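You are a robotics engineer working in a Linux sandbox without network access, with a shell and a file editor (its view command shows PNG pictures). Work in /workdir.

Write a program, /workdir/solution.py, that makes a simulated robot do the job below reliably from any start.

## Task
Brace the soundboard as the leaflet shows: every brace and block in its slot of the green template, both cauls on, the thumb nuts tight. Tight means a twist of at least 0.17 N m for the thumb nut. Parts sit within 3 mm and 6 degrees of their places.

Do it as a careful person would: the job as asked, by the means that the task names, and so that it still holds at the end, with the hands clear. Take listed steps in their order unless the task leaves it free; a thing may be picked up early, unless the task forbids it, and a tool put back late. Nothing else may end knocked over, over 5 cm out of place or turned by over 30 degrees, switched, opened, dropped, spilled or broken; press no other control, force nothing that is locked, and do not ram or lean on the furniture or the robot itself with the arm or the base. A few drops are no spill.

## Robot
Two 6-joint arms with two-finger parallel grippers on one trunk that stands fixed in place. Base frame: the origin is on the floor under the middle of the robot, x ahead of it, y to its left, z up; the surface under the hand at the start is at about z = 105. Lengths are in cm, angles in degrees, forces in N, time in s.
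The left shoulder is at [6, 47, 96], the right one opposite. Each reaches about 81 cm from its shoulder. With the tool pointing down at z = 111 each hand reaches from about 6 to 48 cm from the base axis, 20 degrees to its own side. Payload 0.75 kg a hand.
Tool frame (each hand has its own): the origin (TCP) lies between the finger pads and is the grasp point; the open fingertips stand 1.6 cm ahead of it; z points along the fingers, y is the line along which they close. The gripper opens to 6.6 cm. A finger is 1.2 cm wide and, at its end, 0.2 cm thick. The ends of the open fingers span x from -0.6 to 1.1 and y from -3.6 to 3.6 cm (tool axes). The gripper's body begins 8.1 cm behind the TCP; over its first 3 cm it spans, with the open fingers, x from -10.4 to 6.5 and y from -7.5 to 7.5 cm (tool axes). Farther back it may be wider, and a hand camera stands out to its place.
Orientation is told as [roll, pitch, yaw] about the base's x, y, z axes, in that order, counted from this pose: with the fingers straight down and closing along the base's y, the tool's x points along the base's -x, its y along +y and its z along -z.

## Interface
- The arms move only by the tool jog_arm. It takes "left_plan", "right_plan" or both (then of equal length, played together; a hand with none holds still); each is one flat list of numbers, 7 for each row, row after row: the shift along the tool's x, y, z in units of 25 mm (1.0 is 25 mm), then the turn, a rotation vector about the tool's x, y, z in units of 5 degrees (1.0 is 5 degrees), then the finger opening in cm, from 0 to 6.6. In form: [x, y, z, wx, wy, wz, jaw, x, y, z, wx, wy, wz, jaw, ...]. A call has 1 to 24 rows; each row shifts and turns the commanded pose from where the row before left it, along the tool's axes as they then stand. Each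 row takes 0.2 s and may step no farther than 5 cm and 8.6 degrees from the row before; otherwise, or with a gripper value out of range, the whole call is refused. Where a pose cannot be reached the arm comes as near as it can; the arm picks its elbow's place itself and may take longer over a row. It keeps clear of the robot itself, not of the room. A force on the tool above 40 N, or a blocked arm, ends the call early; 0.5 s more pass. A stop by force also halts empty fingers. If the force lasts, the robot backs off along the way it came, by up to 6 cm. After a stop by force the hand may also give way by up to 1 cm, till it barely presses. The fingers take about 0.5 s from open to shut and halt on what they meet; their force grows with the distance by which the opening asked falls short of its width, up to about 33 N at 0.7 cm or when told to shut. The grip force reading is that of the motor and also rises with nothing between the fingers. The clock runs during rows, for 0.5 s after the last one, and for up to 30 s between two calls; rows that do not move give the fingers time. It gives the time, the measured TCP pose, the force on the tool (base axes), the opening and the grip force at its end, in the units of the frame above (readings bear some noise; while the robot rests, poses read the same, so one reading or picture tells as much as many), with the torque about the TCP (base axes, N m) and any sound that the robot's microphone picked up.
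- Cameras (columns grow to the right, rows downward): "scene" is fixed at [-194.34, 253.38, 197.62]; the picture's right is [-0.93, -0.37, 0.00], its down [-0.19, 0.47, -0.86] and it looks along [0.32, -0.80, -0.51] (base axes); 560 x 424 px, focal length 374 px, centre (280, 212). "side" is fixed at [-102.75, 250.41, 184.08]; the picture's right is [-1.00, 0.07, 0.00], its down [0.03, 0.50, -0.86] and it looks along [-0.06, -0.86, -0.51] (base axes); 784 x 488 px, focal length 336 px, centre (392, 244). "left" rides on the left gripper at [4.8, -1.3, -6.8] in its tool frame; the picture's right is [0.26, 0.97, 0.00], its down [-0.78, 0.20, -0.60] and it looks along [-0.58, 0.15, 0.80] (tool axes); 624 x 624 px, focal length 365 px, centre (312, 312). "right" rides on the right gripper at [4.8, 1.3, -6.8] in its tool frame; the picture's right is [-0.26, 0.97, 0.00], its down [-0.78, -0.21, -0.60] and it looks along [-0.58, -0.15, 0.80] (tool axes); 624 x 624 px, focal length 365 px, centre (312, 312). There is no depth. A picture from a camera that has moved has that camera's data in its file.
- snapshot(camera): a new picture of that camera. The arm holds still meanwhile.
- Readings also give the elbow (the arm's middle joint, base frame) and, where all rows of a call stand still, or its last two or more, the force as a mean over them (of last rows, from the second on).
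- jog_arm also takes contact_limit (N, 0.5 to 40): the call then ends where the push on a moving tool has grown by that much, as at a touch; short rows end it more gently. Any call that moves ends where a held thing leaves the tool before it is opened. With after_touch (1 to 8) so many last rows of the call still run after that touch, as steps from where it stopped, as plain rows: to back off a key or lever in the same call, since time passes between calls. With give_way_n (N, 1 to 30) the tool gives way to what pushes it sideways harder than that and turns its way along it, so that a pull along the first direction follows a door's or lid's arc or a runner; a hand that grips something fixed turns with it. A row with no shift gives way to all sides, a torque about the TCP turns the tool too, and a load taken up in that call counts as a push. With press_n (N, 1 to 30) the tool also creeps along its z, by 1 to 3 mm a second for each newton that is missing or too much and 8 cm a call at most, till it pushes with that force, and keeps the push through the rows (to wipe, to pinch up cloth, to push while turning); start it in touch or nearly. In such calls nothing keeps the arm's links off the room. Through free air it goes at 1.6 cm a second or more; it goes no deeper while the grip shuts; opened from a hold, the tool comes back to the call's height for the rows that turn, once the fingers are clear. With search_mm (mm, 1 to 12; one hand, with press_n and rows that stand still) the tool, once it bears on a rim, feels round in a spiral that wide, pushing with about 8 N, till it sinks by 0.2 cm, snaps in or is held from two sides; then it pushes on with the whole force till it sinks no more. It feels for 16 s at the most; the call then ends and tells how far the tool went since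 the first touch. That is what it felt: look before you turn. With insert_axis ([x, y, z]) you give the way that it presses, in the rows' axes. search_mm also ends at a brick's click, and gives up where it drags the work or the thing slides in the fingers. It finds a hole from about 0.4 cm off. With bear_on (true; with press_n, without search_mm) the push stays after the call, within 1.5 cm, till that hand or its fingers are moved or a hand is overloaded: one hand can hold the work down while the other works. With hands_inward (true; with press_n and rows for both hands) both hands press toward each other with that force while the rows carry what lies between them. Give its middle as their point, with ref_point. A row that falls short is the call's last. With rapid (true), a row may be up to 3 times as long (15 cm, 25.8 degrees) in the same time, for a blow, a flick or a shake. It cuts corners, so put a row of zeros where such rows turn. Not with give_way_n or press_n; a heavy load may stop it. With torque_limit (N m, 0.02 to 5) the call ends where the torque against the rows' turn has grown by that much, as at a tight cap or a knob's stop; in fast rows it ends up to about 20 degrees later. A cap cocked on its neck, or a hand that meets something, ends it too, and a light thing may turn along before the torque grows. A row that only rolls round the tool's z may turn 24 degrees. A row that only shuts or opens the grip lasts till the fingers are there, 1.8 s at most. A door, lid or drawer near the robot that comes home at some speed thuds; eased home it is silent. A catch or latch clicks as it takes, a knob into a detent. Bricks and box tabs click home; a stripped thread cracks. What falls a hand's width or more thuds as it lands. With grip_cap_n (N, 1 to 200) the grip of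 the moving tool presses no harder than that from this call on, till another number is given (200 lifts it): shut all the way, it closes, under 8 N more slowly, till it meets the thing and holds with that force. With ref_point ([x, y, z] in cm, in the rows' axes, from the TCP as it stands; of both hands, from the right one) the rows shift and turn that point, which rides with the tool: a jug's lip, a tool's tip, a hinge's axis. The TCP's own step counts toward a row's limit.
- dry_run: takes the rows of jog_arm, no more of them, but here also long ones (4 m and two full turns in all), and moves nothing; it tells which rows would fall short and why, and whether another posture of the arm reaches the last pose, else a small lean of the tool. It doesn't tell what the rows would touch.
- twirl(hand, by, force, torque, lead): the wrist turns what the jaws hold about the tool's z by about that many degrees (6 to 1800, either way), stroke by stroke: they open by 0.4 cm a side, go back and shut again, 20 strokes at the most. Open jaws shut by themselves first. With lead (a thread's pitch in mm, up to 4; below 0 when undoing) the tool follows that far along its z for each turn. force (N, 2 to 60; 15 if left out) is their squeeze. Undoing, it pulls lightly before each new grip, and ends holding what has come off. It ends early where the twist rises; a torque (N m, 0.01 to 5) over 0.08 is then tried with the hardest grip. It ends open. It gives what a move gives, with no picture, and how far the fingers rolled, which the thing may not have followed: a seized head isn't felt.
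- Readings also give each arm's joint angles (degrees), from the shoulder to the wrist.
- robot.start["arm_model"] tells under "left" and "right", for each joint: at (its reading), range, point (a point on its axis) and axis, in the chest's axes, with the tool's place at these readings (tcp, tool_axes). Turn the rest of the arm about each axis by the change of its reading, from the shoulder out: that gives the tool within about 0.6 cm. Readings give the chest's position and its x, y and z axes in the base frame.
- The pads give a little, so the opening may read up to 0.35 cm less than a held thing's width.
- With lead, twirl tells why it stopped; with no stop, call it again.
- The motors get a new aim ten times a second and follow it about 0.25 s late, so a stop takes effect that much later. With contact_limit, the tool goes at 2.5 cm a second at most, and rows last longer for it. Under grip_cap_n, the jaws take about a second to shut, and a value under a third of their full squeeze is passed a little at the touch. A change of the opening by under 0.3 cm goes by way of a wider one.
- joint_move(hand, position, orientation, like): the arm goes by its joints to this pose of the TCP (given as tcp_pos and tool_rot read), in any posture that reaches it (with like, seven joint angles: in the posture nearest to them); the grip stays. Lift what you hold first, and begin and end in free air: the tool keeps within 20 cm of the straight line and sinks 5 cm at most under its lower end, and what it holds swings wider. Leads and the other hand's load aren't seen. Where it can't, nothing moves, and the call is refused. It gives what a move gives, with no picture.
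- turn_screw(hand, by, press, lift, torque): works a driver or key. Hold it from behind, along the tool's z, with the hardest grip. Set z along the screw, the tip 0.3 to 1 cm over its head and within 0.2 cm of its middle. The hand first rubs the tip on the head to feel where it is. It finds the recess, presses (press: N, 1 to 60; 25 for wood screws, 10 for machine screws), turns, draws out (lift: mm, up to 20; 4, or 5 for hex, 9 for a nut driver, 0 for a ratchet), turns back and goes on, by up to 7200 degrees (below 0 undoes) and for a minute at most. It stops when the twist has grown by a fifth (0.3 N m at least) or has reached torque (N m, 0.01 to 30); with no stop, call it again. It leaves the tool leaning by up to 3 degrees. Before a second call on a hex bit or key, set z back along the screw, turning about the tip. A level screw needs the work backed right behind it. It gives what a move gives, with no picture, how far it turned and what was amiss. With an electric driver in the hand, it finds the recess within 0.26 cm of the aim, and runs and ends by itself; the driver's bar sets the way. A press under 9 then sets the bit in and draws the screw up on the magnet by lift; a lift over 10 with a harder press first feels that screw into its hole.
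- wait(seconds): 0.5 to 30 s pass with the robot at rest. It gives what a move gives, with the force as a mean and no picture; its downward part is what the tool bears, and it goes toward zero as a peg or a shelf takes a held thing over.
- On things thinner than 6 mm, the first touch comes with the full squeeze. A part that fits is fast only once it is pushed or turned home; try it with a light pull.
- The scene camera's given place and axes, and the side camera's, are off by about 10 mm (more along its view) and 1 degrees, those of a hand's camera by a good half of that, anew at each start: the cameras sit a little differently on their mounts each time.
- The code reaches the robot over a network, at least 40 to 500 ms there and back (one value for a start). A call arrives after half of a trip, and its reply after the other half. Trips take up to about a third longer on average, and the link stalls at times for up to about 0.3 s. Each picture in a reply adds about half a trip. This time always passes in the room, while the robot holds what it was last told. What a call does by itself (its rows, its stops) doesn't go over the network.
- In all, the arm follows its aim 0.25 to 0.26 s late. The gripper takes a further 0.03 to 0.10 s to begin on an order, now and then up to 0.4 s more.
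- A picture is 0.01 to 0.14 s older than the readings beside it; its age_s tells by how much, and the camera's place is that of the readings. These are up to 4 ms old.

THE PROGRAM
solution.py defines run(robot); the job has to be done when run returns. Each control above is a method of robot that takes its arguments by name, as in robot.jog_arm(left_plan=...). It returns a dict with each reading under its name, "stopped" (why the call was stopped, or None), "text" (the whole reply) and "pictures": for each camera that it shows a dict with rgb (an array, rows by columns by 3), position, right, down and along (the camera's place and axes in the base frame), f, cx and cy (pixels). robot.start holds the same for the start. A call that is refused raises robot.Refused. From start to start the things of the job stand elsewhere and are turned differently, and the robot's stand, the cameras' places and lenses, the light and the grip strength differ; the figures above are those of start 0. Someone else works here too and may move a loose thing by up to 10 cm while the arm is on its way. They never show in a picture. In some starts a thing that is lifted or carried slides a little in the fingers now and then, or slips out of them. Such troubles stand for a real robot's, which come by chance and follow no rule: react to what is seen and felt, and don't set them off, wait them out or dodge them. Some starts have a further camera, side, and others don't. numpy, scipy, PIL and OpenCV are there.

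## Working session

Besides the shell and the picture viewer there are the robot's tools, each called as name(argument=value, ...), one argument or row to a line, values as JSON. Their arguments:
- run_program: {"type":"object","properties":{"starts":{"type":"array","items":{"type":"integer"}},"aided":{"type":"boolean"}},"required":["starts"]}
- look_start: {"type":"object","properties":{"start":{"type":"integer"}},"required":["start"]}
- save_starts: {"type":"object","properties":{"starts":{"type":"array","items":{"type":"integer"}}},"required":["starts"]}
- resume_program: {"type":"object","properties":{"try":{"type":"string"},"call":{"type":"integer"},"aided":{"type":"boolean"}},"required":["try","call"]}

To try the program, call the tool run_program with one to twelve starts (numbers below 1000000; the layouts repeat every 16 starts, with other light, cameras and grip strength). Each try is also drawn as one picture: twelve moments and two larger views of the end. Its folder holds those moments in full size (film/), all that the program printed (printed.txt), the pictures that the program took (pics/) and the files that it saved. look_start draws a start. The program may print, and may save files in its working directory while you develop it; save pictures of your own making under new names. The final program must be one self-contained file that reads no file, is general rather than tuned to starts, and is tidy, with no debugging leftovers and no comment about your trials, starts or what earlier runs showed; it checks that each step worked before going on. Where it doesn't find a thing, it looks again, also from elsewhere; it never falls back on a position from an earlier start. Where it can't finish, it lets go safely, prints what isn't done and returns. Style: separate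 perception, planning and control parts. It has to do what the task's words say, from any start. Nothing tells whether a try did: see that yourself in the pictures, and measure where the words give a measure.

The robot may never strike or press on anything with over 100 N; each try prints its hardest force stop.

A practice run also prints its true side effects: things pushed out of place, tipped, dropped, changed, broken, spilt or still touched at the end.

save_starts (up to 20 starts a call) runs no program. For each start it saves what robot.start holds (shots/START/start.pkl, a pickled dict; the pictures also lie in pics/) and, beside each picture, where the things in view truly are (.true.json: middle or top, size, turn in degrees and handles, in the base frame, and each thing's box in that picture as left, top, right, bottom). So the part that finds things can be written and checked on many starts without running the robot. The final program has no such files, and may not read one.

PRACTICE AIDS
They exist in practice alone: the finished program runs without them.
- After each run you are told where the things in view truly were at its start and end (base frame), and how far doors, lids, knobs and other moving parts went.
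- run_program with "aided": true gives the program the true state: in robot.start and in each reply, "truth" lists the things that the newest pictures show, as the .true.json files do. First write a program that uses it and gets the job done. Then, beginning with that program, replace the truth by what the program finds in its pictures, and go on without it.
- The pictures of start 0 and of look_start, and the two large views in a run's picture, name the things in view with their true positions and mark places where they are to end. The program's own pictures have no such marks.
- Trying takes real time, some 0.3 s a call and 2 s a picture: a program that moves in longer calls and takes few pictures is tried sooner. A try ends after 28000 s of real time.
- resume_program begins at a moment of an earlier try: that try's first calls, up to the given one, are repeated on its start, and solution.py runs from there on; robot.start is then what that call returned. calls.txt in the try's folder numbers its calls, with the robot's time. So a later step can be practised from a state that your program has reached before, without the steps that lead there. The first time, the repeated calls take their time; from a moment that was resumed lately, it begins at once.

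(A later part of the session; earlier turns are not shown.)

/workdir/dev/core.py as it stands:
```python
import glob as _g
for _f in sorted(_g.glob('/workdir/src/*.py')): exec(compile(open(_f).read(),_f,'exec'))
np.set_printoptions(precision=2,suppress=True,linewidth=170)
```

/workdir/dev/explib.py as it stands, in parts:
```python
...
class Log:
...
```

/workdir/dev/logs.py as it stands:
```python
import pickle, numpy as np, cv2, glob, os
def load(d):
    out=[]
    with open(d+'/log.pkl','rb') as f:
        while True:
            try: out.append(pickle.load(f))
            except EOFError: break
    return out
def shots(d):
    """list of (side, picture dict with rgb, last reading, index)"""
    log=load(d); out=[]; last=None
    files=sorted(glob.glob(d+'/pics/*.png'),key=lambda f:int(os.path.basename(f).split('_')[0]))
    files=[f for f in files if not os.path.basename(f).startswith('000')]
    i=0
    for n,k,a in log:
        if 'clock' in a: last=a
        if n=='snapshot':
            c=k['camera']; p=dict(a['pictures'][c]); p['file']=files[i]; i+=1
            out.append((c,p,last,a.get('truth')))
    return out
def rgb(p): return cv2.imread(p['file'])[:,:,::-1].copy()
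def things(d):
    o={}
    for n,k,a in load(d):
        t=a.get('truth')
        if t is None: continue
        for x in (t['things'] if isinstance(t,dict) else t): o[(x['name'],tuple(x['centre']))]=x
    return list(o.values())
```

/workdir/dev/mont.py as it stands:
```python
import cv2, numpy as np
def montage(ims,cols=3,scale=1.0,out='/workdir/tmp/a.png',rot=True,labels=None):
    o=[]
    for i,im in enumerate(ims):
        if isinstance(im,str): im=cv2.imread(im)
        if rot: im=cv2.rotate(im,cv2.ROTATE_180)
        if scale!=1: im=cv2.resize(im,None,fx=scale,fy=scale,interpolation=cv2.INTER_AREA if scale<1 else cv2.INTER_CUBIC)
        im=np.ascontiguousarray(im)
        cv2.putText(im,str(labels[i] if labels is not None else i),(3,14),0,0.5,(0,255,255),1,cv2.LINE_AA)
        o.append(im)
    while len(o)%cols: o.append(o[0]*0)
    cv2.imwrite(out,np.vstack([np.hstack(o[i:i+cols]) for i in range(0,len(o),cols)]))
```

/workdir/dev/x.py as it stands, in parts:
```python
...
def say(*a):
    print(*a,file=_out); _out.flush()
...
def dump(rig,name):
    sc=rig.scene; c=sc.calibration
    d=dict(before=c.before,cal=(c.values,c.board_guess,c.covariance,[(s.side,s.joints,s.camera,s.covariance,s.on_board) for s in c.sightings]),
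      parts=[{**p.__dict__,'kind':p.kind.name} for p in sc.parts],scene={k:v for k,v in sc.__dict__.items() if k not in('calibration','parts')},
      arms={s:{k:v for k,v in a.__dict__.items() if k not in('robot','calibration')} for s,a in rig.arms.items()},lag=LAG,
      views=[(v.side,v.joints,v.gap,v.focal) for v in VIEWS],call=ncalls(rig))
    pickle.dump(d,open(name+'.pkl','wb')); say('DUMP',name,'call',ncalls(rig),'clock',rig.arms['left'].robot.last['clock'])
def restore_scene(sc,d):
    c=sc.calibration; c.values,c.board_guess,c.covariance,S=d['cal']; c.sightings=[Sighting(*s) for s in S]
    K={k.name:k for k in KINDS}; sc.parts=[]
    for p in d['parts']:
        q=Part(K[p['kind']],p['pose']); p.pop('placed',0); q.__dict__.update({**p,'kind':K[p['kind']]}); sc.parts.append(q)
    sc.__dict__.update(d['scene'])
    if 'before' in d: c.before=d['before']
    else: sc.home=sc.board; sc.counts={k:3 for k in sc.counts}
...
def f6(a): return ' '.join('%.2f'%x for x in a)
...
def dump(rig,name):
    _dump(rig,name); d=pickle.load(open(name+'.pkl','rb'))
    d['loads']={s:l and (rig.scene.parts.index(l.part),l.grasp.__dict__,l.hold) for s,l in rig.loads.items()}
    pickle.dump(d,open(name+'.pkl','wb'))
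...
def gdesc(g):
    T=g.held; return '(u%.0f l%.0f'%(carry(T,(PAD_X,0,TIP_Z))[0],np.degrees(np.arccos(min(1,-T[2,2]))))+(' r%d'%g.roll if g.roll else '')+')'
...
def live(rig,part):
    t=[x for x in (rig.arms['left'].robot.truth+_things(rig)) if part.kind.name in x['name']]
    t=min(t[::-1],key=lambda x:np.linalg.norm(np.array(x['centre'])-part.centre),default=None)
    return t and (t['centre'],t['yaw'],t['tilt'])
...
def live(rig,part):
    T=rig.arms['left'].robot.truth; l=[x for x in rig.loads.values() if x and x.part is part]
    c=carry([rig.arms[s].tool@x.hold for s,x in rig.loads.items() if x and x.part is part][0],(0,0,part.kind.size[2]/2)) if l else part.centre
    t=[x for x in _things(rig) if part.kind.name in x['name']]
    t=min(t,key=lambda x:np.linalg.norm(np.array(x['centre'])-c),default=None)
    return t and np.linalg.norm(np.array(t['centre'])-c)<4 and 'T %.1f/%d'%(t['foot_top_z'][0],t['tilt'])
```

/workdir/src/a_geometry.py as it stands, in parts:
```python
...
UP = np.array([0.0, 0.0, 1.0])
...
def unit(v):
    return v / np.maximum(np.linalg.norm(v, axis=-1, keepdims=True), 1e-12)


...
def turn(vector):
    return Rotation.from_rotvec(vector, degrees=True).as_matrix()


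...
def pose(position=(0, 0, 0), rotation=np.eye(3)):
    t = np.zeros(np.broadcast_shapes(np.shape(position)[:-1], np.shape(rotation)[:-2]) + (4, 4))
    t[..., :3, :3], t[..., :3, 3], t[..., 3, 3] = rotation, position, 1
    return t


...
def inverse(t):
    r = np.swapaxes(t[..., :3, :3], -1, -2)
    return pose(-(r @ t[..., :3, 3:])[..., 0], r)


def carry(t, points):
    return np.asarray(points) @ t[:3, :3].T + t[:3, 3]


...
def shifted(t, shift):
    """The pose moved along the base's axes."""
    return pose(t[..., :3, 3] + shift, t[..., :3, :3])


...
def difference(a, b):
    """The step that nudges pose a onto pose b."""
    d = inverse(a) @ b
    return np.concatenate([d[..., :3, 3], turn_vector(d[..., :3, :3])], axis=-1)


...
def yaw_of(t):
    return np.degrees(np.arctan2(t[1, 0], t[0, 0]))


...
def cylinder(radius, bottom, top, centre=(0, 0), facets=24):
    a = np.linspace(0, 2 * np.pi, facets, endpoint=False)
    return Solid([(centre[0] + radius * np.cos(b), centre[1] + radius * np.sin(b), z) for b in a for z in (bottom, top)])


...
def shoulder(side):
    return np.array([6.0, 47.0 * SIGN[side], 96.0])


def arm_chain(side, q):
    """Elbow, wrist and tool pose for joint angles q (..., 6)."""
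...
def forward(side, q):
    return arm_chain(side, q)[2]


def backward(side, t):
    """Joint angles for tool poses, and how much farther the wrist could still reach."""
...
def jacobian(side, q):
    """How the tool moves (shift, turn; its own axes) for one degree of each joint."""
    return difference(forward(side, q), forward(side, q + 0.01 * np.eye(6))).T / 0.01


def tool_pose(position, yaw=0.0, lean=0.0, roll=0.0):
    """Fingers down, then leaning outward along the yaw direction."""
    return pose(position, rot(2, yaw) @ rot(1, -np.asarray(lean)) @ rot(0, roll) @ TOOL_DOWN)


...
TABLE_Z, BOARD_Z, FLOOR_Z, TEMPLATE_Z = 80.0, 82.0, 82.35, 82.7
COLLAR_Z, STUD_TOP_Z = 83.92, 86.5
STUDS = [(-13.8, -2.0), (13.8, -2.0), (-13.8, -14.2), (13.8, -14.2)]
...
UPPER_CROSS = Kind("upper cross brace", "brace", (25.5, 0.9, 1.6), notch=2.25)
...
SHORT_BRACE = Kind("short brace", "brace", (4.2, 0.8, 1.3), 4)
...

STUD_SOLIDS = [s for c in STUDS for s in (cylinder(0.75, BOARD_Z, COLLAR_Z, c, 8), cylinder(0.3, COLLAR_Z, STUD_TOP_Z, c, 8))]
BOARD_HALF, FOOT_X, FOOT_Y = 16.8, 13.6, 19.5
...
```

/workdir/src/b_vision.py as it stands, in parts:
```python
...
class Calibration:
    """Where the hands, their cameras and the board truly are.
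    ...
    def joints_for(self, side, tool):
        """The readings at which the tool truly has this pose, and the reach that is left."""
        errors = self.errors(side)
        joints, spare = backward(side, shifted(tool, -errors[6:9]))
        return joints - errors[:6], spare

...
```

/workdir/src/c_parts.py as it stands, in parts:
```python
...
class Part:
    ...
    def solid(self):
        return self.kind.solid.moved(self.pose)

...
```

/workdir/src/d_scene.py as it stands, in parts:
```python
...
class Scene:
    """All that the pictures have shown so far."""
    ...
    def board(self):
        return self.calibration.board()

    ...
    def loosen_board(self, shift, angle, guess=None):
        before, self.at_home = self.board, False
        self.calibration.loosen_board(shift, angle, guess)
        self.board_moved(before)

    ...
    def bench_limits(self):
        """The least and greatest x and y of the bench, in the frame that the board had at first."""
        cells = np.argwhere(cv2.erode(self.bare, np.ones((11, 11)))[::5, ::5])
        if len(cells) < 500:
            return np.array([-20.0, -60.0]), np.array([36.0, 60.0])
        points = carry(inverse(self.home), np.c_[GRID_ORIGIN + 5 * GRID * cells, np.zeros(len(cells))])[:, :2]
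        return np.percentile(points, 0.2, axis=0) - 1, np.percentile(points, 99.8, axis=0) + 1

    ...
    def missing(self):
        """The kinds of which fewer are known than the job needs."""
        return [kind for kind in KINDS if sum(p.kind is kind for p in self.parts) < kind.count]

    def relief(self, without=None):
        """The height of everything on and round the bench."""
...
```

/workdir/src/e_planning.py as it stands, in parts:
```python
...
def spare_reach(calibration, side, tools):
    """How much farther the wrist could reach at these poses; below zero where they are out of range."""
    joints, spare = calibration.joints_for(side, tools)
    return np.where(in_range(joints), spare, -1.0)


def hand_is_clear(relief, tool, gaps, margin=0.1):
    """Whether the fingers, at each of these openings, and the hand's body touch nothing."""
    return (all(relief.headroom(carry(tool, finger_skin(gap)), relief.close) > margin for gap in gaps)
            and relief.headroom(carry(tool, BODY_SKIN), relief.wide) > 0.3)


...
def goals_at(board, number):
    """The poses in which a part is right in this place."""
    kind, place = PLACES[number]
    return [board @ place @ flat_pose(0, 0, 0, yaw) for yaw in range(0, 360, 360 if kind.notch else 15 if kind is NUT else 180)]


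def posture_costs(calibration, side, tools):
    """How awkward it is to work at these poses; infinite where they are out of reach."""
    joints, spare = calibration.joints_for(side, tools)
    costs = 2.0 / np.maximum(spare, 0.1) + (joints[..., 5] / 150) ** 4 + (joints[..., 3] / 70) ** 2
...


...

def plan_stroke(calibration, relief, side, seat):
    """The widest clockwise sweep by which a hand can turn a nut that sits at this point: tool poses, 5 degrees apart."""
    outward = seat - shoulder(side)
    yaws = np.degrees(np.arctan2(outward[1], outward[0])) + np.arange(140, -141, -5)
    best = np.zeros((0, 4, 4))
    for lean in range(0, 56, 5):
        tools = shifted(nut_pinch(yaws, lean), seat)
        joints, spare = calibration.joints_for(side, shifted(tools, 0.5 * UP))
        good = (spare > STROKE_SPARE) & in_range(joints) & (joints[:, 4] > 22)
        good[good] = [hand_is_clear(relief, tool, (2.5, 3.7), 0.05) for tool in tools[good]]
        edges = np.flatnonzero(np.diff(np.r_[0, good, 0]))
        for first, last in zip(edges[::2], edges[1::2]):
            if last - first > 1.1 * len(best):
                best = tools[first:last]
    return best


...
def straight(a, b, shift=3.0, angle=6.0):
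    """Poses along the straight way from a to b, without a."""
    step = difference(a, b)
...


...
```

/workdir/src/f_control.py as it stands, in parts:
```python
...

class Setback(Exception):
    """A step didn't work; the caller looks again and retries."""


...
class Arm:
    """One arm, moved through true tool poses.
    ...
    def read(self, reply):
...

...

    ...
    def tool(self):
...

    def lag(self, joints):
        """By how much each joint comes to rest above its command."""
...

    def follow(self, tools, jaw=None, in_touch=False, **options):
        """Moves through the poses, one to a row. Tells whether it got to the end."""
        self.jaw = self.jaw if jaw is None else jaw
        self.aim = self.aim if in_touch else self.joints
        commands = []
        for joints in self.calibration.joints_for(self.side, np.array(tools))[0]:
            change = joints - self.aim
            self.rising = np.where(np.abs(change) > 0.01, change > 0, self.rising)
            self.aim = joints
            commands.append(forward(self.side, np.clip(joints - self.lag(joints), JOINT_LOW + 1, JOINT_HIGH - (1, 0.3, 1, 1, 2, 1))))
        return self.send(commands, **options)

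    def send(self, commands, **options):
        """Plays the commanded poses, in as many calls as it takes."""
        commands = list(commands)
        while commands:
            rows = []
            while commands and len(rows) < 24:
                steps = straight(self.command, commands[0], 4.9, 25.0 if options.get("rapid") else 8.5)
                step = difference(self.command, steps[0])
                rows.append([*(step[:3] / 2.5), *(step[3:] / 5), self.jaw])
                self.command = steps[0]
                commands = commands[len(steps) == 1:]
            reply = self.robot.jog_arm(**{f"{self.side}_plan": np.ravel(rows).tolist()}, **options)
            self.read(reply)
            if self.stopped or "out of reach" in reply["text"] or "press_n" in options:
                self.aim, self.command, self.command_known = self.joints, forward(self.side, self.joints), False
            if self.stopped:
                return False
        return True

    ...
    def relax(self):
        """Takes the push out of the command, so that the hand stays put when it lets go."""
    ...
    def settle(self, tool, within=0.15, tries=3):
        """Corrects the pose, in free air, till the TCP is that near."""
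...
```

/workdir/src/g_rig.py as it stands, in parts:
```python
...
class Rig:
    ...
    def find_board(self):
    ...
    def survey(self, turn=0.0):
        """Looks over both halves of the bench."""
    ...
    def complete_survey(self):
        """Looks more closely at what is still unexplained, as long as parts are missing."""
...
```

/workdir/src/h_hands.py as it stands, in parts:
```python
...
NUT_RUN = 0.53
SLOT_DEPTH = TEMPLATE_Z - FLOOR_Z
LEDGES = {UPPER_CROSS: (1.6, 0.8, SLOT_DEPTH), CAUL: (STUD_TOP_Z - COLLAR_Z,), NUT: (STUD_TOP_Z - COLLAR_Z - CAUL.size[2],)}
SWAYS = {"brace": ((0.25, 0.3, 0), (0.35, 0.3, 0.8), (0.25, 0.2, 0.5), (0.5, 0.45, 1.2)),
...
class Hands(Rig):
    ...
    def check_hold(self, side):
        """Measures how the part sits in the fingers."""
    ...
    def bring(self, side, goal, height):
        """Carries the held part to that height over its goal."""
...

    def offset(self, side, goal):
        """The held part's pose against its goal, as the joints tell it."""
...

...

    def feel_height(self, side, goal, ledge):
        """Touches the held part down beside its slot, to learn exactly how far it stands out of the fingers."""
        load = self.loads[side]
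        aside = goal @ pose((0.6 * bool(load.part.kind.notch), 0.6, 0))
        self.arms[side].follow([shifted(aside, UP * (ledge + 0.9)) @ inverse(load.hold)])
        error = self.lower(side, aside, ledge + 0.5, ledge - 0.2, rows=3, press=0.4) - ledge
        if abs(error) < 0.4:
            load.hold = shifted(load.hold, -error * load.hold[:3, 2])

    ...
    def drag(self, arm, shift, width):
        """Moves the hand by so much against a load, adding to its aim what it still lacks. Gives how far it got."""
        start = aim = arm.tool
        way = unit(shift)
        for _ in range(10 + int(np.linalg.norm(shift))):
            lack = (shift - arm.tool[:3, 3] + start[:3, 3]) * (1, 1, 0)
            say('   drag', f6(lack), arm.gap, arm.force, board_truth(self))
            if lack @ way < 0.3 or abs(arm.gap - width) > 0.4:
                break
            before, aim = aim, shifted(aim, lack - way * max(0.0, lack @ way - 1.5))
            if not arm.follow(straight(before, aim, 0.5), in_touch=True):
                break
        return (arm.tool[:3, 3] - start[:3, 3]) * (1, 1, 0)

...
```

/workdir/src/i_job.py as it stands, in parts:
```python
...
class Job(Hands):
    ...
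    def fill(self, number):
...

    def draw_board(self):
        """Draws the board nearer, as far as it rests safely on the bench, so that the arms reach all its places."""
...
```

```bash
cd /workdir/dev; cat > t_stiff.py <<'E'
from off import *
import pickle
def world_jac(side,q):
    T=forward(side,q); J=jacobian(side,q); R=T[:3,:3]
    return np.vstack([R@J[:3],R@J[3:]])   # cm/deg, deg/deg
for d,pk in (('023_start9','fail'),('023_start7','fail'),('023_start0','fail'),('023_start2','fail')):
    d='../runs/'+d; L=pickle.load(open(d+'/'+pk+'.pkl','rb'))['lag']
    R={}
    for n,k,a in load(d):
        if n=='jog_arm':
            for s in SIDES:
                if s+'_plan' in k: R[(s,tuple(a[s+'_force']))]=a[s+'_wrist_torque']
    for side in SIDES:
        X=[];Y=[];Z=[]
        for s,ok,ris,q0,q,qc,aim,F,gap in L:
            if s!=side or not ok or (s,tuple(F)) not in R: continue
            J=world_jac(s,q); W=np.r_[F,R[(s,tuple(F))]]
            tau=J[:3].T@W[:3]/100*180/np.pi+J[3:].T@W[3:]
            el,wr,_=arm_chain(s,q)
            X.append(q-qc);Y.append(tau);Z.append([1,np.linalg.norm((wr-shoulder(s))[:2]),np.linalg.norm((el-shoulder(s))[:2]),(forward(s,q)[:2,2]@unit((wr-shoulder(s))[:2]))])
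        X,Y,Z=map(np.array,(X,Y,Z))
        if len(X)<30: continue
        o=[]
        for j in range(6):
            A=np.c_[Y[:,j],Z]; c=np.linalg.lstsq(A,X[:,j],rcond=None)[0]; r=X[:,j]-A@c
            o.append('%.2f(%.2f|tau %.2f..%.2f)'%(c[0],r.std(),*np.percentile(Y[:,j],[10,90])))
        print(d[-7:],side[0],len(X),' '.join(o))
E
python t_stiff.py
```

```text
_start9 l 212 0.75(0.38|tau -0.48..0.51) 0.19(0.71|tau -3.66..1.74) 0.17(0.58|tau -3.40..2.65) 0.68(0.51|tau -0.16..0.15) 0.01(0.40|tau -1.82..1.96) 3.98(0.56|tau -0.04..0.05)
_start9 r 93 0.05(0.18|tau -0.45..0.47) 0.22(0.63|tau -5.30..1.73) 0.21(0.49|tau -2.76..2.39) 0.13(0.21|tau -0.19..0.14) -0.05(0.34|tau -1.66..1.62) 1.99(0.28|tau -0.04..0.04)
_start7 l 163 0.83(0.29|tau -0.43..0.36) 0.22(0.69|tau -3.99..2.21) 0.15(0.46|tau -3.60..2.49) 0.70(0.25|tau -0.16..0.12) 0.04(0.40|tau -2.46..1.95) -0.62(0.30|tau -0.04..0.04)
_start7 r 86 0.04(0.15|tau -0.39..0.65) 0.15(0.67|tau -4.86..1.61) 0.15(0.53|tau -3.46..3.09) 0.07(0.19|tau -0.19..0.21) -0.00(0.35|tau -1.51..2.34) -0.66(0.20|tau -0.05..0.03)
_start0 l 66 0.86(0.23|tau -1.16..0.31) 0.15(0.53|tau -5.05..2.19) 0.17(0.30|tau -3.90..2.55) 0.75(0.18|tau -0.40..0.11) 0.05(0.32|tau -1.90..1.50) 2.81(0.23|tau -0.05..0.05)
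_start2 l 44 0.26(0.13|tau -0.42..0.42) 0.17(0.65|tau -3.86..1.75) 0.13(0.38|tau -2.85..2.28) -0.10(0.16|tau -0.14..0.12) 0.02(0.28|tau -1.77..1.74) -3.47(0.19|tau -0.02..0.04)
_start2 r 51 0.87(0.27|tau -3.37..0.34) 0.19(0.61|tau -5.14..1.48) 0.15(0.35|tau -4.00..1.82) 0.76(0.19|tau -1.16..0.19) 0.08(0.26|tau -2.76..1.89) 5.32(0.25|tau -0.05..0.03)
```

```bash
cd /workdir/dev; grep missing ../runs/023_start*/notes.txt | cut -c1-100; cat > t_dbg.py <<'E'
from rv import *
sc=Scene(); restore_scene(sc,pickle.load(open('../runs/023_start9/fail.pkl','rb')))
for p in sc.parts:
    if not p.placed: print(p.kind.name,p.pose[:3,3],round(yaw_of(p.pose)))
p=[p for p in sc.parts if p.kind is CAUL and not p.placed][0]
rel=sc.relief(p); G=goals_at(sc.board,14)
for g in GRASPS[CAUL]:
    c=[posture_costs(sc.calibration,'right',T@g.tool) for T in [p.pose]+G]
    h=[hand_is_clear(rel,T@g.tool,(g.width+.4,g.opening)) for T in [p.pose]+G]
    if g.cost<3.5 and np.isfinite(c[0]): print(gdesc(g),np.round(c,1),h)
E
python t_dbg.py | head -70
```

```text
../runs/023_start0/notes.txt:missing [] 19 (array([-20.48, -63.25]), array([36.66, 60.81]))
../runs/023_start2/notes.txt:missing [] 19 (array([-20.75, -62.94]), array([36.9 , 61.07]))
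../runs/023_start7/notes.txt:missing [] 19 (array([-22.27, -63.03]), array([36.73, 61.3 ]))
../runs/023_start9/notes.txt:missing ['caul'] 18 (array([-21.03, -62.75]), array([37.18, 61.29]))
thumb nut [ 48.   -33.93  80.  ] -90
thumb nut [ 34.29 -40.67  80.  ] 147
thumb nut [ 65.04 -36.13  80.  ] 158
thumb nut [ 71.42 -43.33  80.  ] 170Traceback (most recent call last):
  File "/workdir/dev/t_dbg.py", line 5, in <module>
    p=[p for p in sc.parts if p.kind is CAUL and not p.placed][0]
      ~~~~~~~~~~~~~~~~~~~~~~~~~~~~~~~~~~~~~~~~~~~~~~~~~~~~~~~~^^^
IndexError: list index out of range
```

```bash
cd /workdir
python - <<'E'
p='/workdir/src/f_control.py'; s=open(p).read()
s=s.replace('''class Setback(Exception):''','''STIFFNESS = np.radians([43.0, 265, 227, 10.4, 37, 10.4])     # of the joints, in N m for a degree


class Setback(Exception):''')
a=s.index('    def follow(self'); b=s.index('    def send(self')
s=s[:a]+'''    def strain(self, joints, force):
        """How far the joints' commands must lie beyond their places for the fingertips to push with this force."""
        force = force @ self.calibration.tool(self.side, joints)[:3, :3]
        work = np.r_[force, np.radians(np.cross((PAD_X, 0, TIP_Z), force))] @ jacobian(self.side, joints)
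        return np.degrees(work / 100) / STIFFNESS

    def follow(self, tools, jaw=None, in_touch=False, pushes=None, **options):
        """Moves through the poses, one to a row, pushing with a force for each. Tells whether it got to the end."""
        self.jaw = self.jaw if jaw is None else jaw
        self.aim = self.aim if in_touch else self.joints
        commands = []
        for n, joints in enumerate(self.calibration.joints_for(self.side, np.array(tools))[0]):
            if pushes is not None:
                joints = joints + self.strain(joints, pushes[n])
            change = joints - self.aim
            self.rising = np.where(np.abs(change) > 0.01, change > 0, self.rising)
            self.aim = joints
            commands.append(forward(self.side, np.clip(joints - self.lag(joints), JOINT_LOW + 1, JOINT_HIGH - (1, 0.3, 1, 1, 2, 1))))
        return self.send(commands, **options)

'''+s[b:]
open(p,'w').write(s)
E
cat > dev/t_str.py <<'E'
from off import *
class A: pass
a=A(); a.side='left'; a.calibration=Calibration()
q=backward('left',tool_pose((45,8,84),-30,10))[0]
for F in ([0,0,-10.],[3,0,0],[0,3,0]):
    dq=Arm.strain(a,q,np.array(F)); T0,T1=forward('left',q),forward('left',q+dq); print(F,dq,T1[:3,3]-T0[:3,3])
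E
cd dev; python t_str.py
```

```text
[0, 0, -10.0] [-0.    1.19  0.79  0.48  0.51  0.  ] [-0.71  0.53 -1.59]
[3, 0, 0] [-1.56 -0.06 -0.17 -2.24 -0.67 -0.03] [1.76 1.29 0.24]
[0, 3, 0] [-1.56  0.06  0.18 -2.08  0.73 -0.05] [ 1.24  1.77 -0.15]
```

```bash
cd /workdir; python - <<'E'
p='/workdir/src/e_planning.py'; s=open(p).read()
s=s.replace('''def plan_stroke(''','''def keyed(keys):
    """Rows of numbers that go straight from key to key. The first number of a key says how many rows lead up to it."""
    keys = np.array(keys, float)
    return np.array([a + (b - a) * (n + 1) / b[0] for a, b in zip(keys, keys[1:]) for n in range(int(b[0]))])[:, 1:]


def tilted_way(rows, pivot):
    """Poses and pushes, in a place's frame, for rows of shift (3), tilt about a pivot (3) and push (3)."""
    return pose(rows[:, :3] + pivot, turn(rows[:, 3:6])) @ pose(-np.array(pivot, float)), rows[:, 6:]


def corner_first(kind, sx, sy):
    """The way into a slot: one corner dips into it, slides along to the slot's corner, and the rest follows it down."""
    length, width, _ = kind.size
    roll, pitch = np.degrees(0.14 / width), np.degrees(0.22 / length) + 0.7
    rows = keyed([(0, -0.35, -0.35, SLOT_DEPTH + 0.7, roll, pitch, 0, 0, 0, 0),
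                  (2, -0.35, -0.35, SLOT_DEPTH + 0.4, roll, pitch, 0, 0, 0, 0),
                  (3, -0.35, -0.35, SLOT_DEPTH - 0.1, roll, pitch, 0, 0, 0, -0.5),
                  (5, 0, 0, SLOT_DEPTH - 0.25, roll, pitch, 0, 1.3, 1.3, -1.2),
                  (2, 0, 0, 0.05, roll, pitch, 0, 1.6, 1.3, -1.5),
                  (5, 0, 0, 0, 0, 0, 0, 1.6, 1.0, -3.5),
                  (2, 0, 0, 0, 0, 0, 0.7, 1.0, -0.6, -5),
                  (2, 0, 0, 0, 0, 0, -0.7, -1.0, 0.6, -5),
                  (2, 0, 0, 0, 0, 0, 0, 0, 0, -5),
                  (1, 0, 0, 0, 0, 0, 0, 0, 0, -5)])
    return tilted_way(rows * (sx, sy, 1, -sy, sx, 1, sx, sy, 1), (sx * length / 2, sy * width / 2, 0))


def lap_joint(sx, sy):
    """The way of the upper cross brace: its notch finds the lower brace, then it finds that one's notch, then the slot."""
    top, half = UPPER_CROSS.size[2], UPPER_CROSS.size[2] / 2
    rows = keyed([(0, -0.3, -0.55, top + 0.7, 0, 4, 0, 0, 0, 0),
                  (2, -0.3, -0.55, top + 0.4, 0, 4, 0, 0, 0, 0),
                  (3, -0.3, -0.55, top - 0.05, 0, 4, 0, 0, 0, -0.5),
                  (6, 0.05, -0.55, top - 0.2, 0, 4, 0, 1.3, 0, -1.2),
                  (4, 0, -0.5, half + 0.4, 4, 1.5, 0, 0.5, 0, -1.5),
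                  (4, 0, -0.4, half - 0.05, 8, 1, 0, 0, 0, -1.5),
                  (6, 0, 0.05, half - 0.2, 8, 1, 0, 0, 1.5, -2),
                  (5, 0, 0, SLOT_DEPTH, 2, 0, 0, 0, 0.6, -3),
                  (3, 0, 0, 0.1, 0, 0, 1, 0.8, -0.6, -4),
                  (4, 0, 0, 0, 0, 0, -1, -0.8, 0.6, -5),
                  (4, 0, 0, 0, 0, 0, 0.7, 0.6, -0.4, -6),
                  (2, 0, 0, 0, 0, 0, 0, 0, 0, -6),
                  (1, 0, 0, 0, 0, 0, 0, 0, 0, -6)])
    return tilted_way(rows * (sx, sy, 1, -sy, sx, 1, sx, sy, 1), (UPPER_CROSS.notch, 0, half))


def plan_stroke(''')
open(p,'w').write(s)
p='/workdir/src/a_geometry.py'; s=open(p).read()
s=s.replace('''COLLAR_Z, STUD_TOP_Z''','''SLOT_DEPTH = TEMPLATE_Z - FLOOR_Z
COLLAR_Z, STUD_TOP_Z''')
open(p,'w').write(s)
p='/workdir/src/h_hands.py'; s=open(p).read()
s=s.replace('''SLOT_DEPTH = TEMPLATE_Z - FLOOR_Z
''','')
s=s.replace('''    def feel_height(self''','''    def play(self, side, goal, way):
        """Takes the held part along a way that is given in its goal's frame. Gives the height at which it ends."""
        arm, (poses, pushes) = self.arms[side], way
        tools = goal @ poses @ inverse(self.loads[side].hold)
        arm.follow(list(straight(arm.tool, tools[0], 1.0, 4.0)) + [tools[1]])
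        arm.settle(tools[1], 0.15, 2)
        say('   start', f6(difference(tools[1] @ self.loads[side].hold, arm.tool @ self.loads[side].hold)))
        if not arm.follow(tools[2:], pushes=pushes[2:] @ goal[:3, :3].T):
            raise Setback(arm.stopped)
        say('   end', f6(self.offset(side, goal)), arm.force, live(self, self.loads[side].part))
        return self.offset(side, goal)[2]

    def feel_height(self''')
s=s.replace("if lack @ way < 0.3 or","if lack @ way < 0.6 or").replace("lack @ way - 1.5))","lack @ way - 1.5) - 0.3 * way)")
open(p,'w').write(s)
E
cat > solution.py <<'E'
import sys; sys.path.insert(0,'/workdir/dev')
exec(open('/workdir/dev/core.py').read()); exec(open('/workdir/dev/x.py').read())
rng=np.random.default_rng(1)
class J(Job):
    def seat(self,side,place):
        kind=self.loads[side].part.kind; arm=self.arms[side]
        if kind.family not in('brace','block'): return Job.seat(self,side,place)
        top=1.6 if kind is UPPER_CROSS else .35
        for k in range(4):
            self.bring(side,self.scene.board@place,top+1.3); self.check_hold(side); goal=self.scene.board@place
            signs=[(1,1),(-1,1),(1,-1),(-1,-1)]
            W=[lap_joint(*s) if kind is UPPER_CROSS else corner_first(kind,*s) for s in signs]
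            sp=[spare_reach(self.calibration,side,goal@w[0]@inverse(self.loads[side].hold)).min() for w in W]
            n=int(np.argmax(sp)) if k==3 or sp[k]<1 else k
            err=rng.uniform(-.1,.1,3)*(k<2)
            say('  try',signs[n],'spare %.1f'%sp[n],f6(err))
            z=self.play(side,goal@pose(err),W[n]); self.scene.loosen_board(.04,.1)
            if k<3:
                t=arm.tool; arm.relax(); arm.follow(straight(t,shifted(t,UP*(top+1)),.5))
        return True
def run(robot):
    r=Log(robot); rig=J(r); sc=rig.scene
    try:
        rig.find_board(); rig.survey(); rig.complete_survey(); say('missing',[k.name for k in sc.missing()],len(sc.parts),sc.bench_limits()); dump(rig,'survey')
        rig.draw_board(); say('board',f6(difference(sc.home,sc.board))); dump(rig,'drawn')
        for n in (0,1,2,7,9,12):
            say('PLACE',n); rig.fill(n); dump(rig,'p%d'%n)
    except Setback as e:
        say('SETBACK',e); dump(rig,'fail')
E
cat > dev/seats.py <<'E'
import sys,re
for d in sys.argv[1:]:
    print('==',d); o=''
    for l in open('/workdir/runs/'+d+'/notes.txt'):
        l=l.rstrip()
        if l.startswith(' carry') or l.startswith('SET') or l.startswith('ST') or l.startswith('SH') or l.startswith('missing') or l.startswith('board'): print(l[:90])
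        elif l.startswith('  try'): o=l
        elif l.startswith('   start'): o+=' |'+' '.join(l.split()[1:4])
        elif l.startswith('   end'): print(o,'|',re.sub(r'\[.*\]','',l[7:]))
        elif l.startswith('  seat'): print('  seat',l[l.index('TRUE'):])
E
```

```text
(no output)
```

run_program(
  starts=[0,2,7,9],
  aided=true,
)

```text
start 0: the program crashed; ended at 0 s after 0 calls; force stops 0; side effects: none; picture: runs/024_start0/film.png
truly, at the start (base frame, cm): lower cross brace middle [47.8, 35.2, 80.8], turned -3.0 degrees; upper cross brace middle [48.3, 38.6, 80.8], turned -1.0 degrees; long tone bar middle [45.5, 61.2, 80.6], turned -46.0 degrees; short tone bar middle [50.5, 47.2, 80.6], turned -120.0 degrees; shoulder bar middle [70.7, 51.8, 80.8], turned -65.0 degrees; finger brace middle [33.4, 32.3, 80.6], turned 0.0 degrees; short brace middle [37.1, 55.8, 80.6], turned -110.0 degrees; finger brace middle [41.9, 46.2, 80.6], turned -20.0 degrees; short brace middle [51.3, 31.6, 80.6], turned -9.0 degrees; neck block middle [56.5, -46.7, 83.0], turned -179.0 degrees; tail block middle [40.1, -46.1, 83.2], turned -122.0 degrees; walnut caul middle [51.1, -19.4, 80.7], turned 4.0 degrees; walnut caul middle [47.9, -28.0, 80.7], turned 1.0 degrees; thumb nut middle [49.3, -41.4, 80.7], turned -39.0 degrees; bracing board middle [50.0, 7.0, 83.3], turned -90.0 degrees
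truly, at the end (base frame, cm): lower cross brace middle [47.8, 35.2, 80.8], turned -3.0 degrees; upper cross brace middle [48.3, 38.6, 80.8], turned -1.0 degrees; long tone bar middle [45.5, 61.2, 80.6], turned -46.0 degrees; short tone bar middle [50.5, 47.2, 80.6], turned -120.0 degrees; shoulder bar middle [70.7, 51.8, 80.8], turned -65.0 degrees; finger brace middle [33.4, 32.3, 80.6], turned 0.0 degrees; short brace middle [37.1, 55.8, 80.6], turned -110.0 degrees; finger brace middle [41.9, 46.2, 80.6], turned -20.0 degrees; short brace middle [51.3, 31.6, 80.6], turned -9.0 degrees; neck block middle [56.5, -46.7, 83.0], turned -179.0 degrees; tail block middle [40.1, -46.1, 83.2], turned -122.0 degrees; walnut caul middle [51.1, -19.4, 80.7], turned 4.0 degrees; walnut caul middle [47.9, -28.0, 80.7], turned 1.0 degrees; thumb nut middle [49.3, -41.4, 80.7], turned -39.0 degrees; bracing board middle [50.0, 7.0, 83.3], turned -90.0 degrees
Traceback (most recent call last):
  File "solution.py", line 2, in <module>
    exec(open('/workdir/dev/core.py').read()); exec(open('/workdir/dev/x.py').read())
    ~~~~^^^^^^^^^^^^^^^^^^^^^^^^^^^^^^^^^^^^^
  File "<string>", line 2, in <module>
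  File "/workdir/src/a_geometry.py", line 330
    STUD_SOLIDS = [s for c in STUDS for s in (cylinder(0.75, BOARD_Z, COLLAR_Z, c, 8), cylinder(0.3, SLOT_DEPTH = TEMPLATE_Z - FLOOR_Z
                                                                                                                  ^^^^^^^^^^^^^^^^^^^^
SyntaxError: invalid syntax. Perhaps you forgot a comma?

start 2: the program crashed; ended at 0 s after 0 calls; force stops 0; side effects: none; picture: runs/024_start2/film.png
truly, at the start (base frame, cm): lower cross brace middle [57.1, 47.1, 80.8], turned 159.0 degrees; upper cross brace middle [49.6, 31.8, 80.8], turned -1.0 degrees; long tone bar middle [32.3, 38.4, 80.6], turned 99.0 degrees; short tone bar middle [41.9, 36.5, 80.6], turned -164.0 degrees; shoulder bar middle [55.9, 23.2, 80.8], turned 6.0 degrees; finger brace middle [72.2, 30.0, 80.6], turned -135.0 degrees; short brace middle [72.3, 25.3, 80.6], turned -173.0 degrees; short brace middle [67.6, -46.7, 80.6], turned 23.0 degrees; finger brace middle [39.2, 43.9, 80.6], turned -157.0 degrees; short brace middle [35.4, 26.1, 80.6], turned -43.0 degrees; neck block middle [46.2, -58.3, 83.0], turned 116.0 degrees; tail block middle [51.6, -46.3, 83.2], turned 83.0 degrees; walnut caul middle [48.8, -31.1, 80.7], turned -2.0 degrees; walnut caul middle [47.9, -36.3, 80.7], turned 3.0 degrees; thumb nut middle [56.5, -41.3, 80.7], turned 70.0 degrees; thumb nut middle [65.2, -42.5, 80.7], turned 97.0 degrees
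truly, at the end (base frame, cm): lower cross brace middle [57.1, 47.1, 80.8], turned 159.0 degrees; upper cross brace middle [49.6, 31.8, 80.8], turned -1.0 degrees; long tone bar middle [32.3, 38.4, 80.6], turned 99.0 degrees; short tone bar middle [41.9, 36.5, 80.6], turned -164.0 degrees; shoulder bar middle [55.9, 23.2, 80.8], turned 6.0 degrees; finger brace middle [72.2, 30.0, 80.6], turned -135.0 degrees; short brace middle [72.3, 25.3, 80.6], turned -173.0 degrees; short brace middle [67.6, -46.7, 80.6], turned 23.0 degrees; finger brace middle [39.2, 43.9, 80.6], turned -157.0 degrees; short brace middle [35.4, 26.1, 80.6], turned -43.0 degrees; neck block middle [46.2, -58.3, 83.0], turned 116.0 degrees; tail block middle [51.6, -46.3, 83.2], turned 83.0 degrees; walnut caul middle [48.8, -31.1, 80.7], turned -2.0 degrees; walnut caul middle [47.9, -36.3, 80.7], turned 3.0 degrees; thumb nut middle [56.5, -41.3, 80.7], turned 70.0 degrees; thumb nut middle [65.2, -42.5, 80.7], turned 97.0 degrees
Traceback (most recent call last):
  File "solution.py", line 2, in <module>
    exec(open('/workdir/dev/core.py').read()); exec(open('/workdir/dev/x.py').read())
    ~~~~^^^^^^^^^^^^^^^^^^^^^^^^^^^^^^^^^^^^^
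  File "<string>", line 2, in <module>
  File "/workdir/src/a_geometry.py", line 330
    STUD_SOLIDS = [s for c in STUDS for s in (cylinder(0.75, BOARD_Z, COLLAR_Z, c, 8), cylinder(0.3, SLOT_DEPTH = TEMPLATE_Z - FLOOR_Z
                                                                                                                  ^^^^^^^^^^^^^^^^^^^^
SyntaxError: invalid syntax. Perhaps you forgot a comma?

start 7: the program crashed; ended at 0 s after 0 calls; force stops 0; side effects: none; picture: runs/024_start7/film.png
truly, at the start (base frame, cm): lower cross brace middle [55.6, 28.8, 80.8], turned 1.0 degrees; upper cross brace middle [72.3, 49.9, 80.8], turned -14.0 degrees; long tone bar middle [46.0, 46.0, 80.6], turned 54.0 degrees; short tone bar middle [44.4, 34.0, 80.6], turned -6.0 degrees; shoulder bar middle [48.5, 37.5, 80.8], turned 0.0 degrees; finger brace middle [75.5, 41.5, 80.6], turned 174.0 degrees; short brace middle [65.4, 33.1, 80.6], turned 22.0 degrees; finger brace middle [57.2, 57.1, 80.6], turned -2.0 degrees; short brace middle [42.2, 56.2, 80.6], turned 23.0 degrees; neck block middle [73.6, -27.2, 83.0], turned -148.0 degrees; tail block middle [35.6, -32.2, 83.2], turned 166.0 degrees; walnut caul middle [52.2, -24.3, 80.7], turned -1.0 degrees; walnut caul middle [54.4, -35.4, 80.7], turned 3.0 degrees; thumb nut middle [46.2, -43.0, 80.7], turned -21.0 degrees; thumb nut middle [58.3, -46.0, 80.7], turned 100.0 degrees; thumb nut middle [54.1, -55.3, 80.7], turned -4.0 degrees
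truly, at the end (base frame, cm): lower cross brace middle [55.6, 28.8, 80.8], turned 1.0 degrees; upper cross brace middle [72.3, 49.9, 80.8], turned -14.0 degrees; long tone bar middle [46.0, 46.0, 80.6], turned 54.0 degrees; short tone bar middle [44.4, 34.0, 80.6], turned -6.0 degrees; shoulder bar middle [48.5, 37.5, 80.8], turned 0.0 degrees; finger brace middle [75.5, 41.5, 80.6], turned 174.0 degrees; short brace middle [65.4, 33.1, 80.6], turned 22.0 degrees; finger brace middle [57.2, 57.1, 80.6], turned -2.0 degrees; short brace middle [42.2, 56.2, 80.6], turned 23.0 degrees; neck block middle [73.6, -27.2, 83.0], turned -148.0 degrees; tail block middle [35.6, -32.2, 83.2], turned 166.0 degrees; walnut caul middle [52.2, -24.3, 80.7], turned -1.0 degrees; walnut caul middle [54.4, -35.4, 80.7], turned 3.0 degrees; thumb nut middle [46.2, -43.0, 80.7], turned -21.0 degrees; thumb nut middle [58.3, -46.0, 80.7], turned 100.0 degrees; thumb nut middle [54.1, -55.3, 80.7], turned -4.0 degrees
Traceback (most recent call last):
  File "solution.py", line 2, in <module>
    exec(open('/workdir/dev/core.py').read()); exec(open('/workdir/dev/x.py').read())
    ~~~~^^^^^^^^^^^^^^^^^^^^^^^^^^^^^^^^^^^^^
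  File "<string>", line 2, in <module>
  File "/workdir/src/a_geometry.py", line 330
    STUD_SOLIDS = [s for c in STUDS for s in (cylinder(0.75, BOARD_Z, COLLAR_Z, c, 8), cylinder(0.3, SLOT_DEPTH = TEMPLATE_Z - FLOOR_Z
                                                                                                                  ^^^^^^^^^^^^^^^^^^^^
SyntaxError: invalid syntax. Perhaps you forgot a comma?

start 9: the program crashed; ended at 0 s after 0 calls; force stops 0; side effects: none; picture: runs/024_start9/film.png
truly, at the start (base frame, cm): lower cross brace middle [48.7, 34.0, 80.8], turned 0.0 degrees; upper cross brace middle [56.0, 58.1, 80.8], turned -28.0 degrees; long tone bar middle [40.1, 46.1, 80.6], turned -1.0 degrees; short tone bar middle [41.0, 57.0, 80.6], turned -90.0 degrees; shoulder bar middle [46.9, 41.9, 80.8], turned -8.0 degrees; finger brace middle [64.1, 38.4, 80.6], turned 163.0 degrees; short brace middle [64.5, 47.8, 80.6], turned -78.0 degrees; short brace middle [39.8, -41.8, 80.6], turned -13.0 degrees; finger brace middle [34.1, 51.0, 80.6], turned -162.0 degrees; short brace middle [70.3, 45.1, 80.6], turned 58.0 degrees; neck block middle [40.0, -35.5, 83.0], turned -94.0 degrees; tail block middle [56.7, -34.2, 83.2], turned 152.0 degrees; walnut caul middle [48.2, -20.3, 80.7], turned -3.0 degrees; walnut caul middle [44.6, -26.5, 80.7], turned 5.0 degrees; thumb nut middle [71.5, -43.5, 80.7], turned 65.0 degrees; thumb nut middle [48.2, -34.0, 80.7], turned -108.0 degrees
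truly, at the end (base frame, cm): lower cross brace middle [48.7, 34.0, 80.8], turned 0.0 degrees; upper cross brace middle [56.0, 58.1, 80.8], turned -28.0 degrees; long tone bar middle [40.1, 46.1, 80.6], turned -1.0 degrees; short tone bar middle [41.0, 57.0, 80.6], turned -90.0 degrees; shoulder bar middle [46.9, 41.9, 80.8], turned -8.0 degrees; finger brace middle [64.1, 38.4, 80.6], turned 163.0 degrees; short brace middle [64.5, 47.8, 80.6], turned -78.0 degrees; short brace middle [39.8, -41.8, 80.6], turned -13.0 degrees; finger brace middle [34.1, 51.0, 80.6], turned -162.0 degrees; short brace middle [70.3, 45.1, 80.6], turned 58.0 degrees; neck block middle [40.0, -35.5, 83.0], turned -94.0 degrees; tail block middle [56.7, -34.2, 83.2], turned 152.0 degrees; walnut caul middle [48.2, -20.3, 80.7], turned -3.0 degrees; walnut caul middle [44.6, -26.5, 80.7], turned 5.0 degrees; thumb nut middle [71.5, -43.5, 80.7], turned 65.0 degrees; thumb nut middle [48.2, -34.0, 80.7], turned -108.0 degrees
Traceback (most recent call last):
  File "solution.py", line 2, in <module>
    exec(open('/workdir/dev/core.py').read()); exec(open('/workdir/dev/x.py').read())
    ~~~~^^^^^^^^^^^^^^^^^^^^^^^^^^^^^^^^^^^^^
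  File "<string>", line 2, in <module>
  File "/workdir/src/a_geometry.py", line 330
    STUD_SOLIDS = [s for c in STUDS for s in (cylinder(0.75, BOARD_Z, COLLAR_Z, c, 8), cylinder(0.3, SLOT_DEPTH = TEMPLATE_Z - FLOOR_Z
                                                                                                                  ^^^^^^^^^^^^^^^^^^^^
SyntaxError: invalid syntax. Perhaps you forgot a comma?
```

```bash
cd /workdir; python dev/seats.py 024_start0 024_start2 024_start7 024_start9
```

```text
== 024_start0
Traceback (most recent call last):
  File "/workdir/dev/seats.py", line 4, in <module>
    for l in open('/workdir/runs/'+d+'/notes.txt'):
             ~~~~^^^^^^^^^^^^^^^^^^^^^^^^^^^^^^^^^
FileNotFoundError: [Errno 2] No such file or directory: '/workdir/runs/024_start0/notes.txt'
```

```bash
cd /workdir; python - <<'E'
p='/workdir/src/a_geometry.py'; s=open(p).read()
s=s.replace('''cylinder(0.3, SLOT_DEPTH = TEMPLATE_Z - FLOOR_Z
COLLAR_Z''','cylinder(0.3, COLLAR_Z')
open(p,'w').write(s)
E
cat > dev/ed.py <<'E'
"""rep(file letter, old, new): exactly one match. cut(letter, from, to, new): replaces the span"""
import glob
def _p(f): return glob.glob('/workdir/src/%s_*.py'%f)[0]
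def rep(f,old,new,n=1):
    s=open(_p(f)).read(); assert s.count(old)==n,(f,s.count(old),old[:70]); open(_p(f),'w').write(s.replace(old,new))
def cut(f,a,b,new):
    s=open(_p(f)).read(); assert s.count(a)==1,(f,s.count(a),a); i=s.index(a); j=len(s) if b is None else s.index(b,i+1); open(_p(f),'w').write(s[:i]+new+s[j:])
E
cat > dev/lint.py <<'E'
"""undefined and unused global names in solution.py (after exec)"""
import runpy,os,builtins,dis,types,sys
os.chdir('/workdir/tmp'); g=runpy.run_path('/workdir/solution.py'); seen=set(); used=set(); attrs=set()
def walk(c):
    for i in dis.get_instructions(c):
        if i.opname in('LOAD_GLOBAL',):
            used.add(i.argval)
            if i.argval not in g and not hasattr(builtins,i.argval): print('UNDEFINED',i.argval,c.co_name)
        if i.opname=='LOAD_NAME': used.add(i.argval)
        if i.opname in('LOAD_ATTR','LOAD_METHOD'): attrs.add(i.argval)
    for k in c.co_consts:
        if isinstance(k,types.CodeType): walk(k)
import glob
for f in sorted(glob.glob('/workdir/src/*.py'))+['/workdir/solution.py']: walk(compile(open(f).read(),f,'exec'))
import re
src=''.join(open(f).read() for f in sorted(glob.glob('/workdir/src/*.py')))
defs=set(re.findall(r'def (\w+)',src))|set(re.findall(r'self\.(\w+)(?:, [\w., ]+)? = ',src))|set(re.findall(r', self\.(\w+)',src))|set(re.findall(r'^    (\w+)(?::| =)',src,re.M))
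for a in set(re.findall(r'(?:self|arm|scene)\.(\w+)',src)):
    if a not in defs: print('NO ATTR',a)
if len(sys.argv)>1: print('unused',[n for n in re.findall(r'^\s*def (\w+)',src,re.M)+re.findall(r'^([A-Z_]+)\b',src,re.M) if n not in used and n not in attrs and n[:2]!='__'])
print('ok')
E
python dev/lint.py; cd dev; python - <<'E'
from off import *
P,F=corner_first(SHORT_BRACE,-1,1); print(len(P)); print(carry(P[4],SHORT_BRACE.solid.corners)[SHORT_BRACE.solid.corners[:,2]==0],F[8])
P,F=lap_joint(1,1); print(len(P))
E
```

```text
ok
24
[[ 2.44 -0.71  0.66]
 [-1.75 -0.74  0.39]
 [ 2.44  0.07  0.52]
 [-1.75  0.05  0.25]] [-1.04  1.04 -1.06]
44
```

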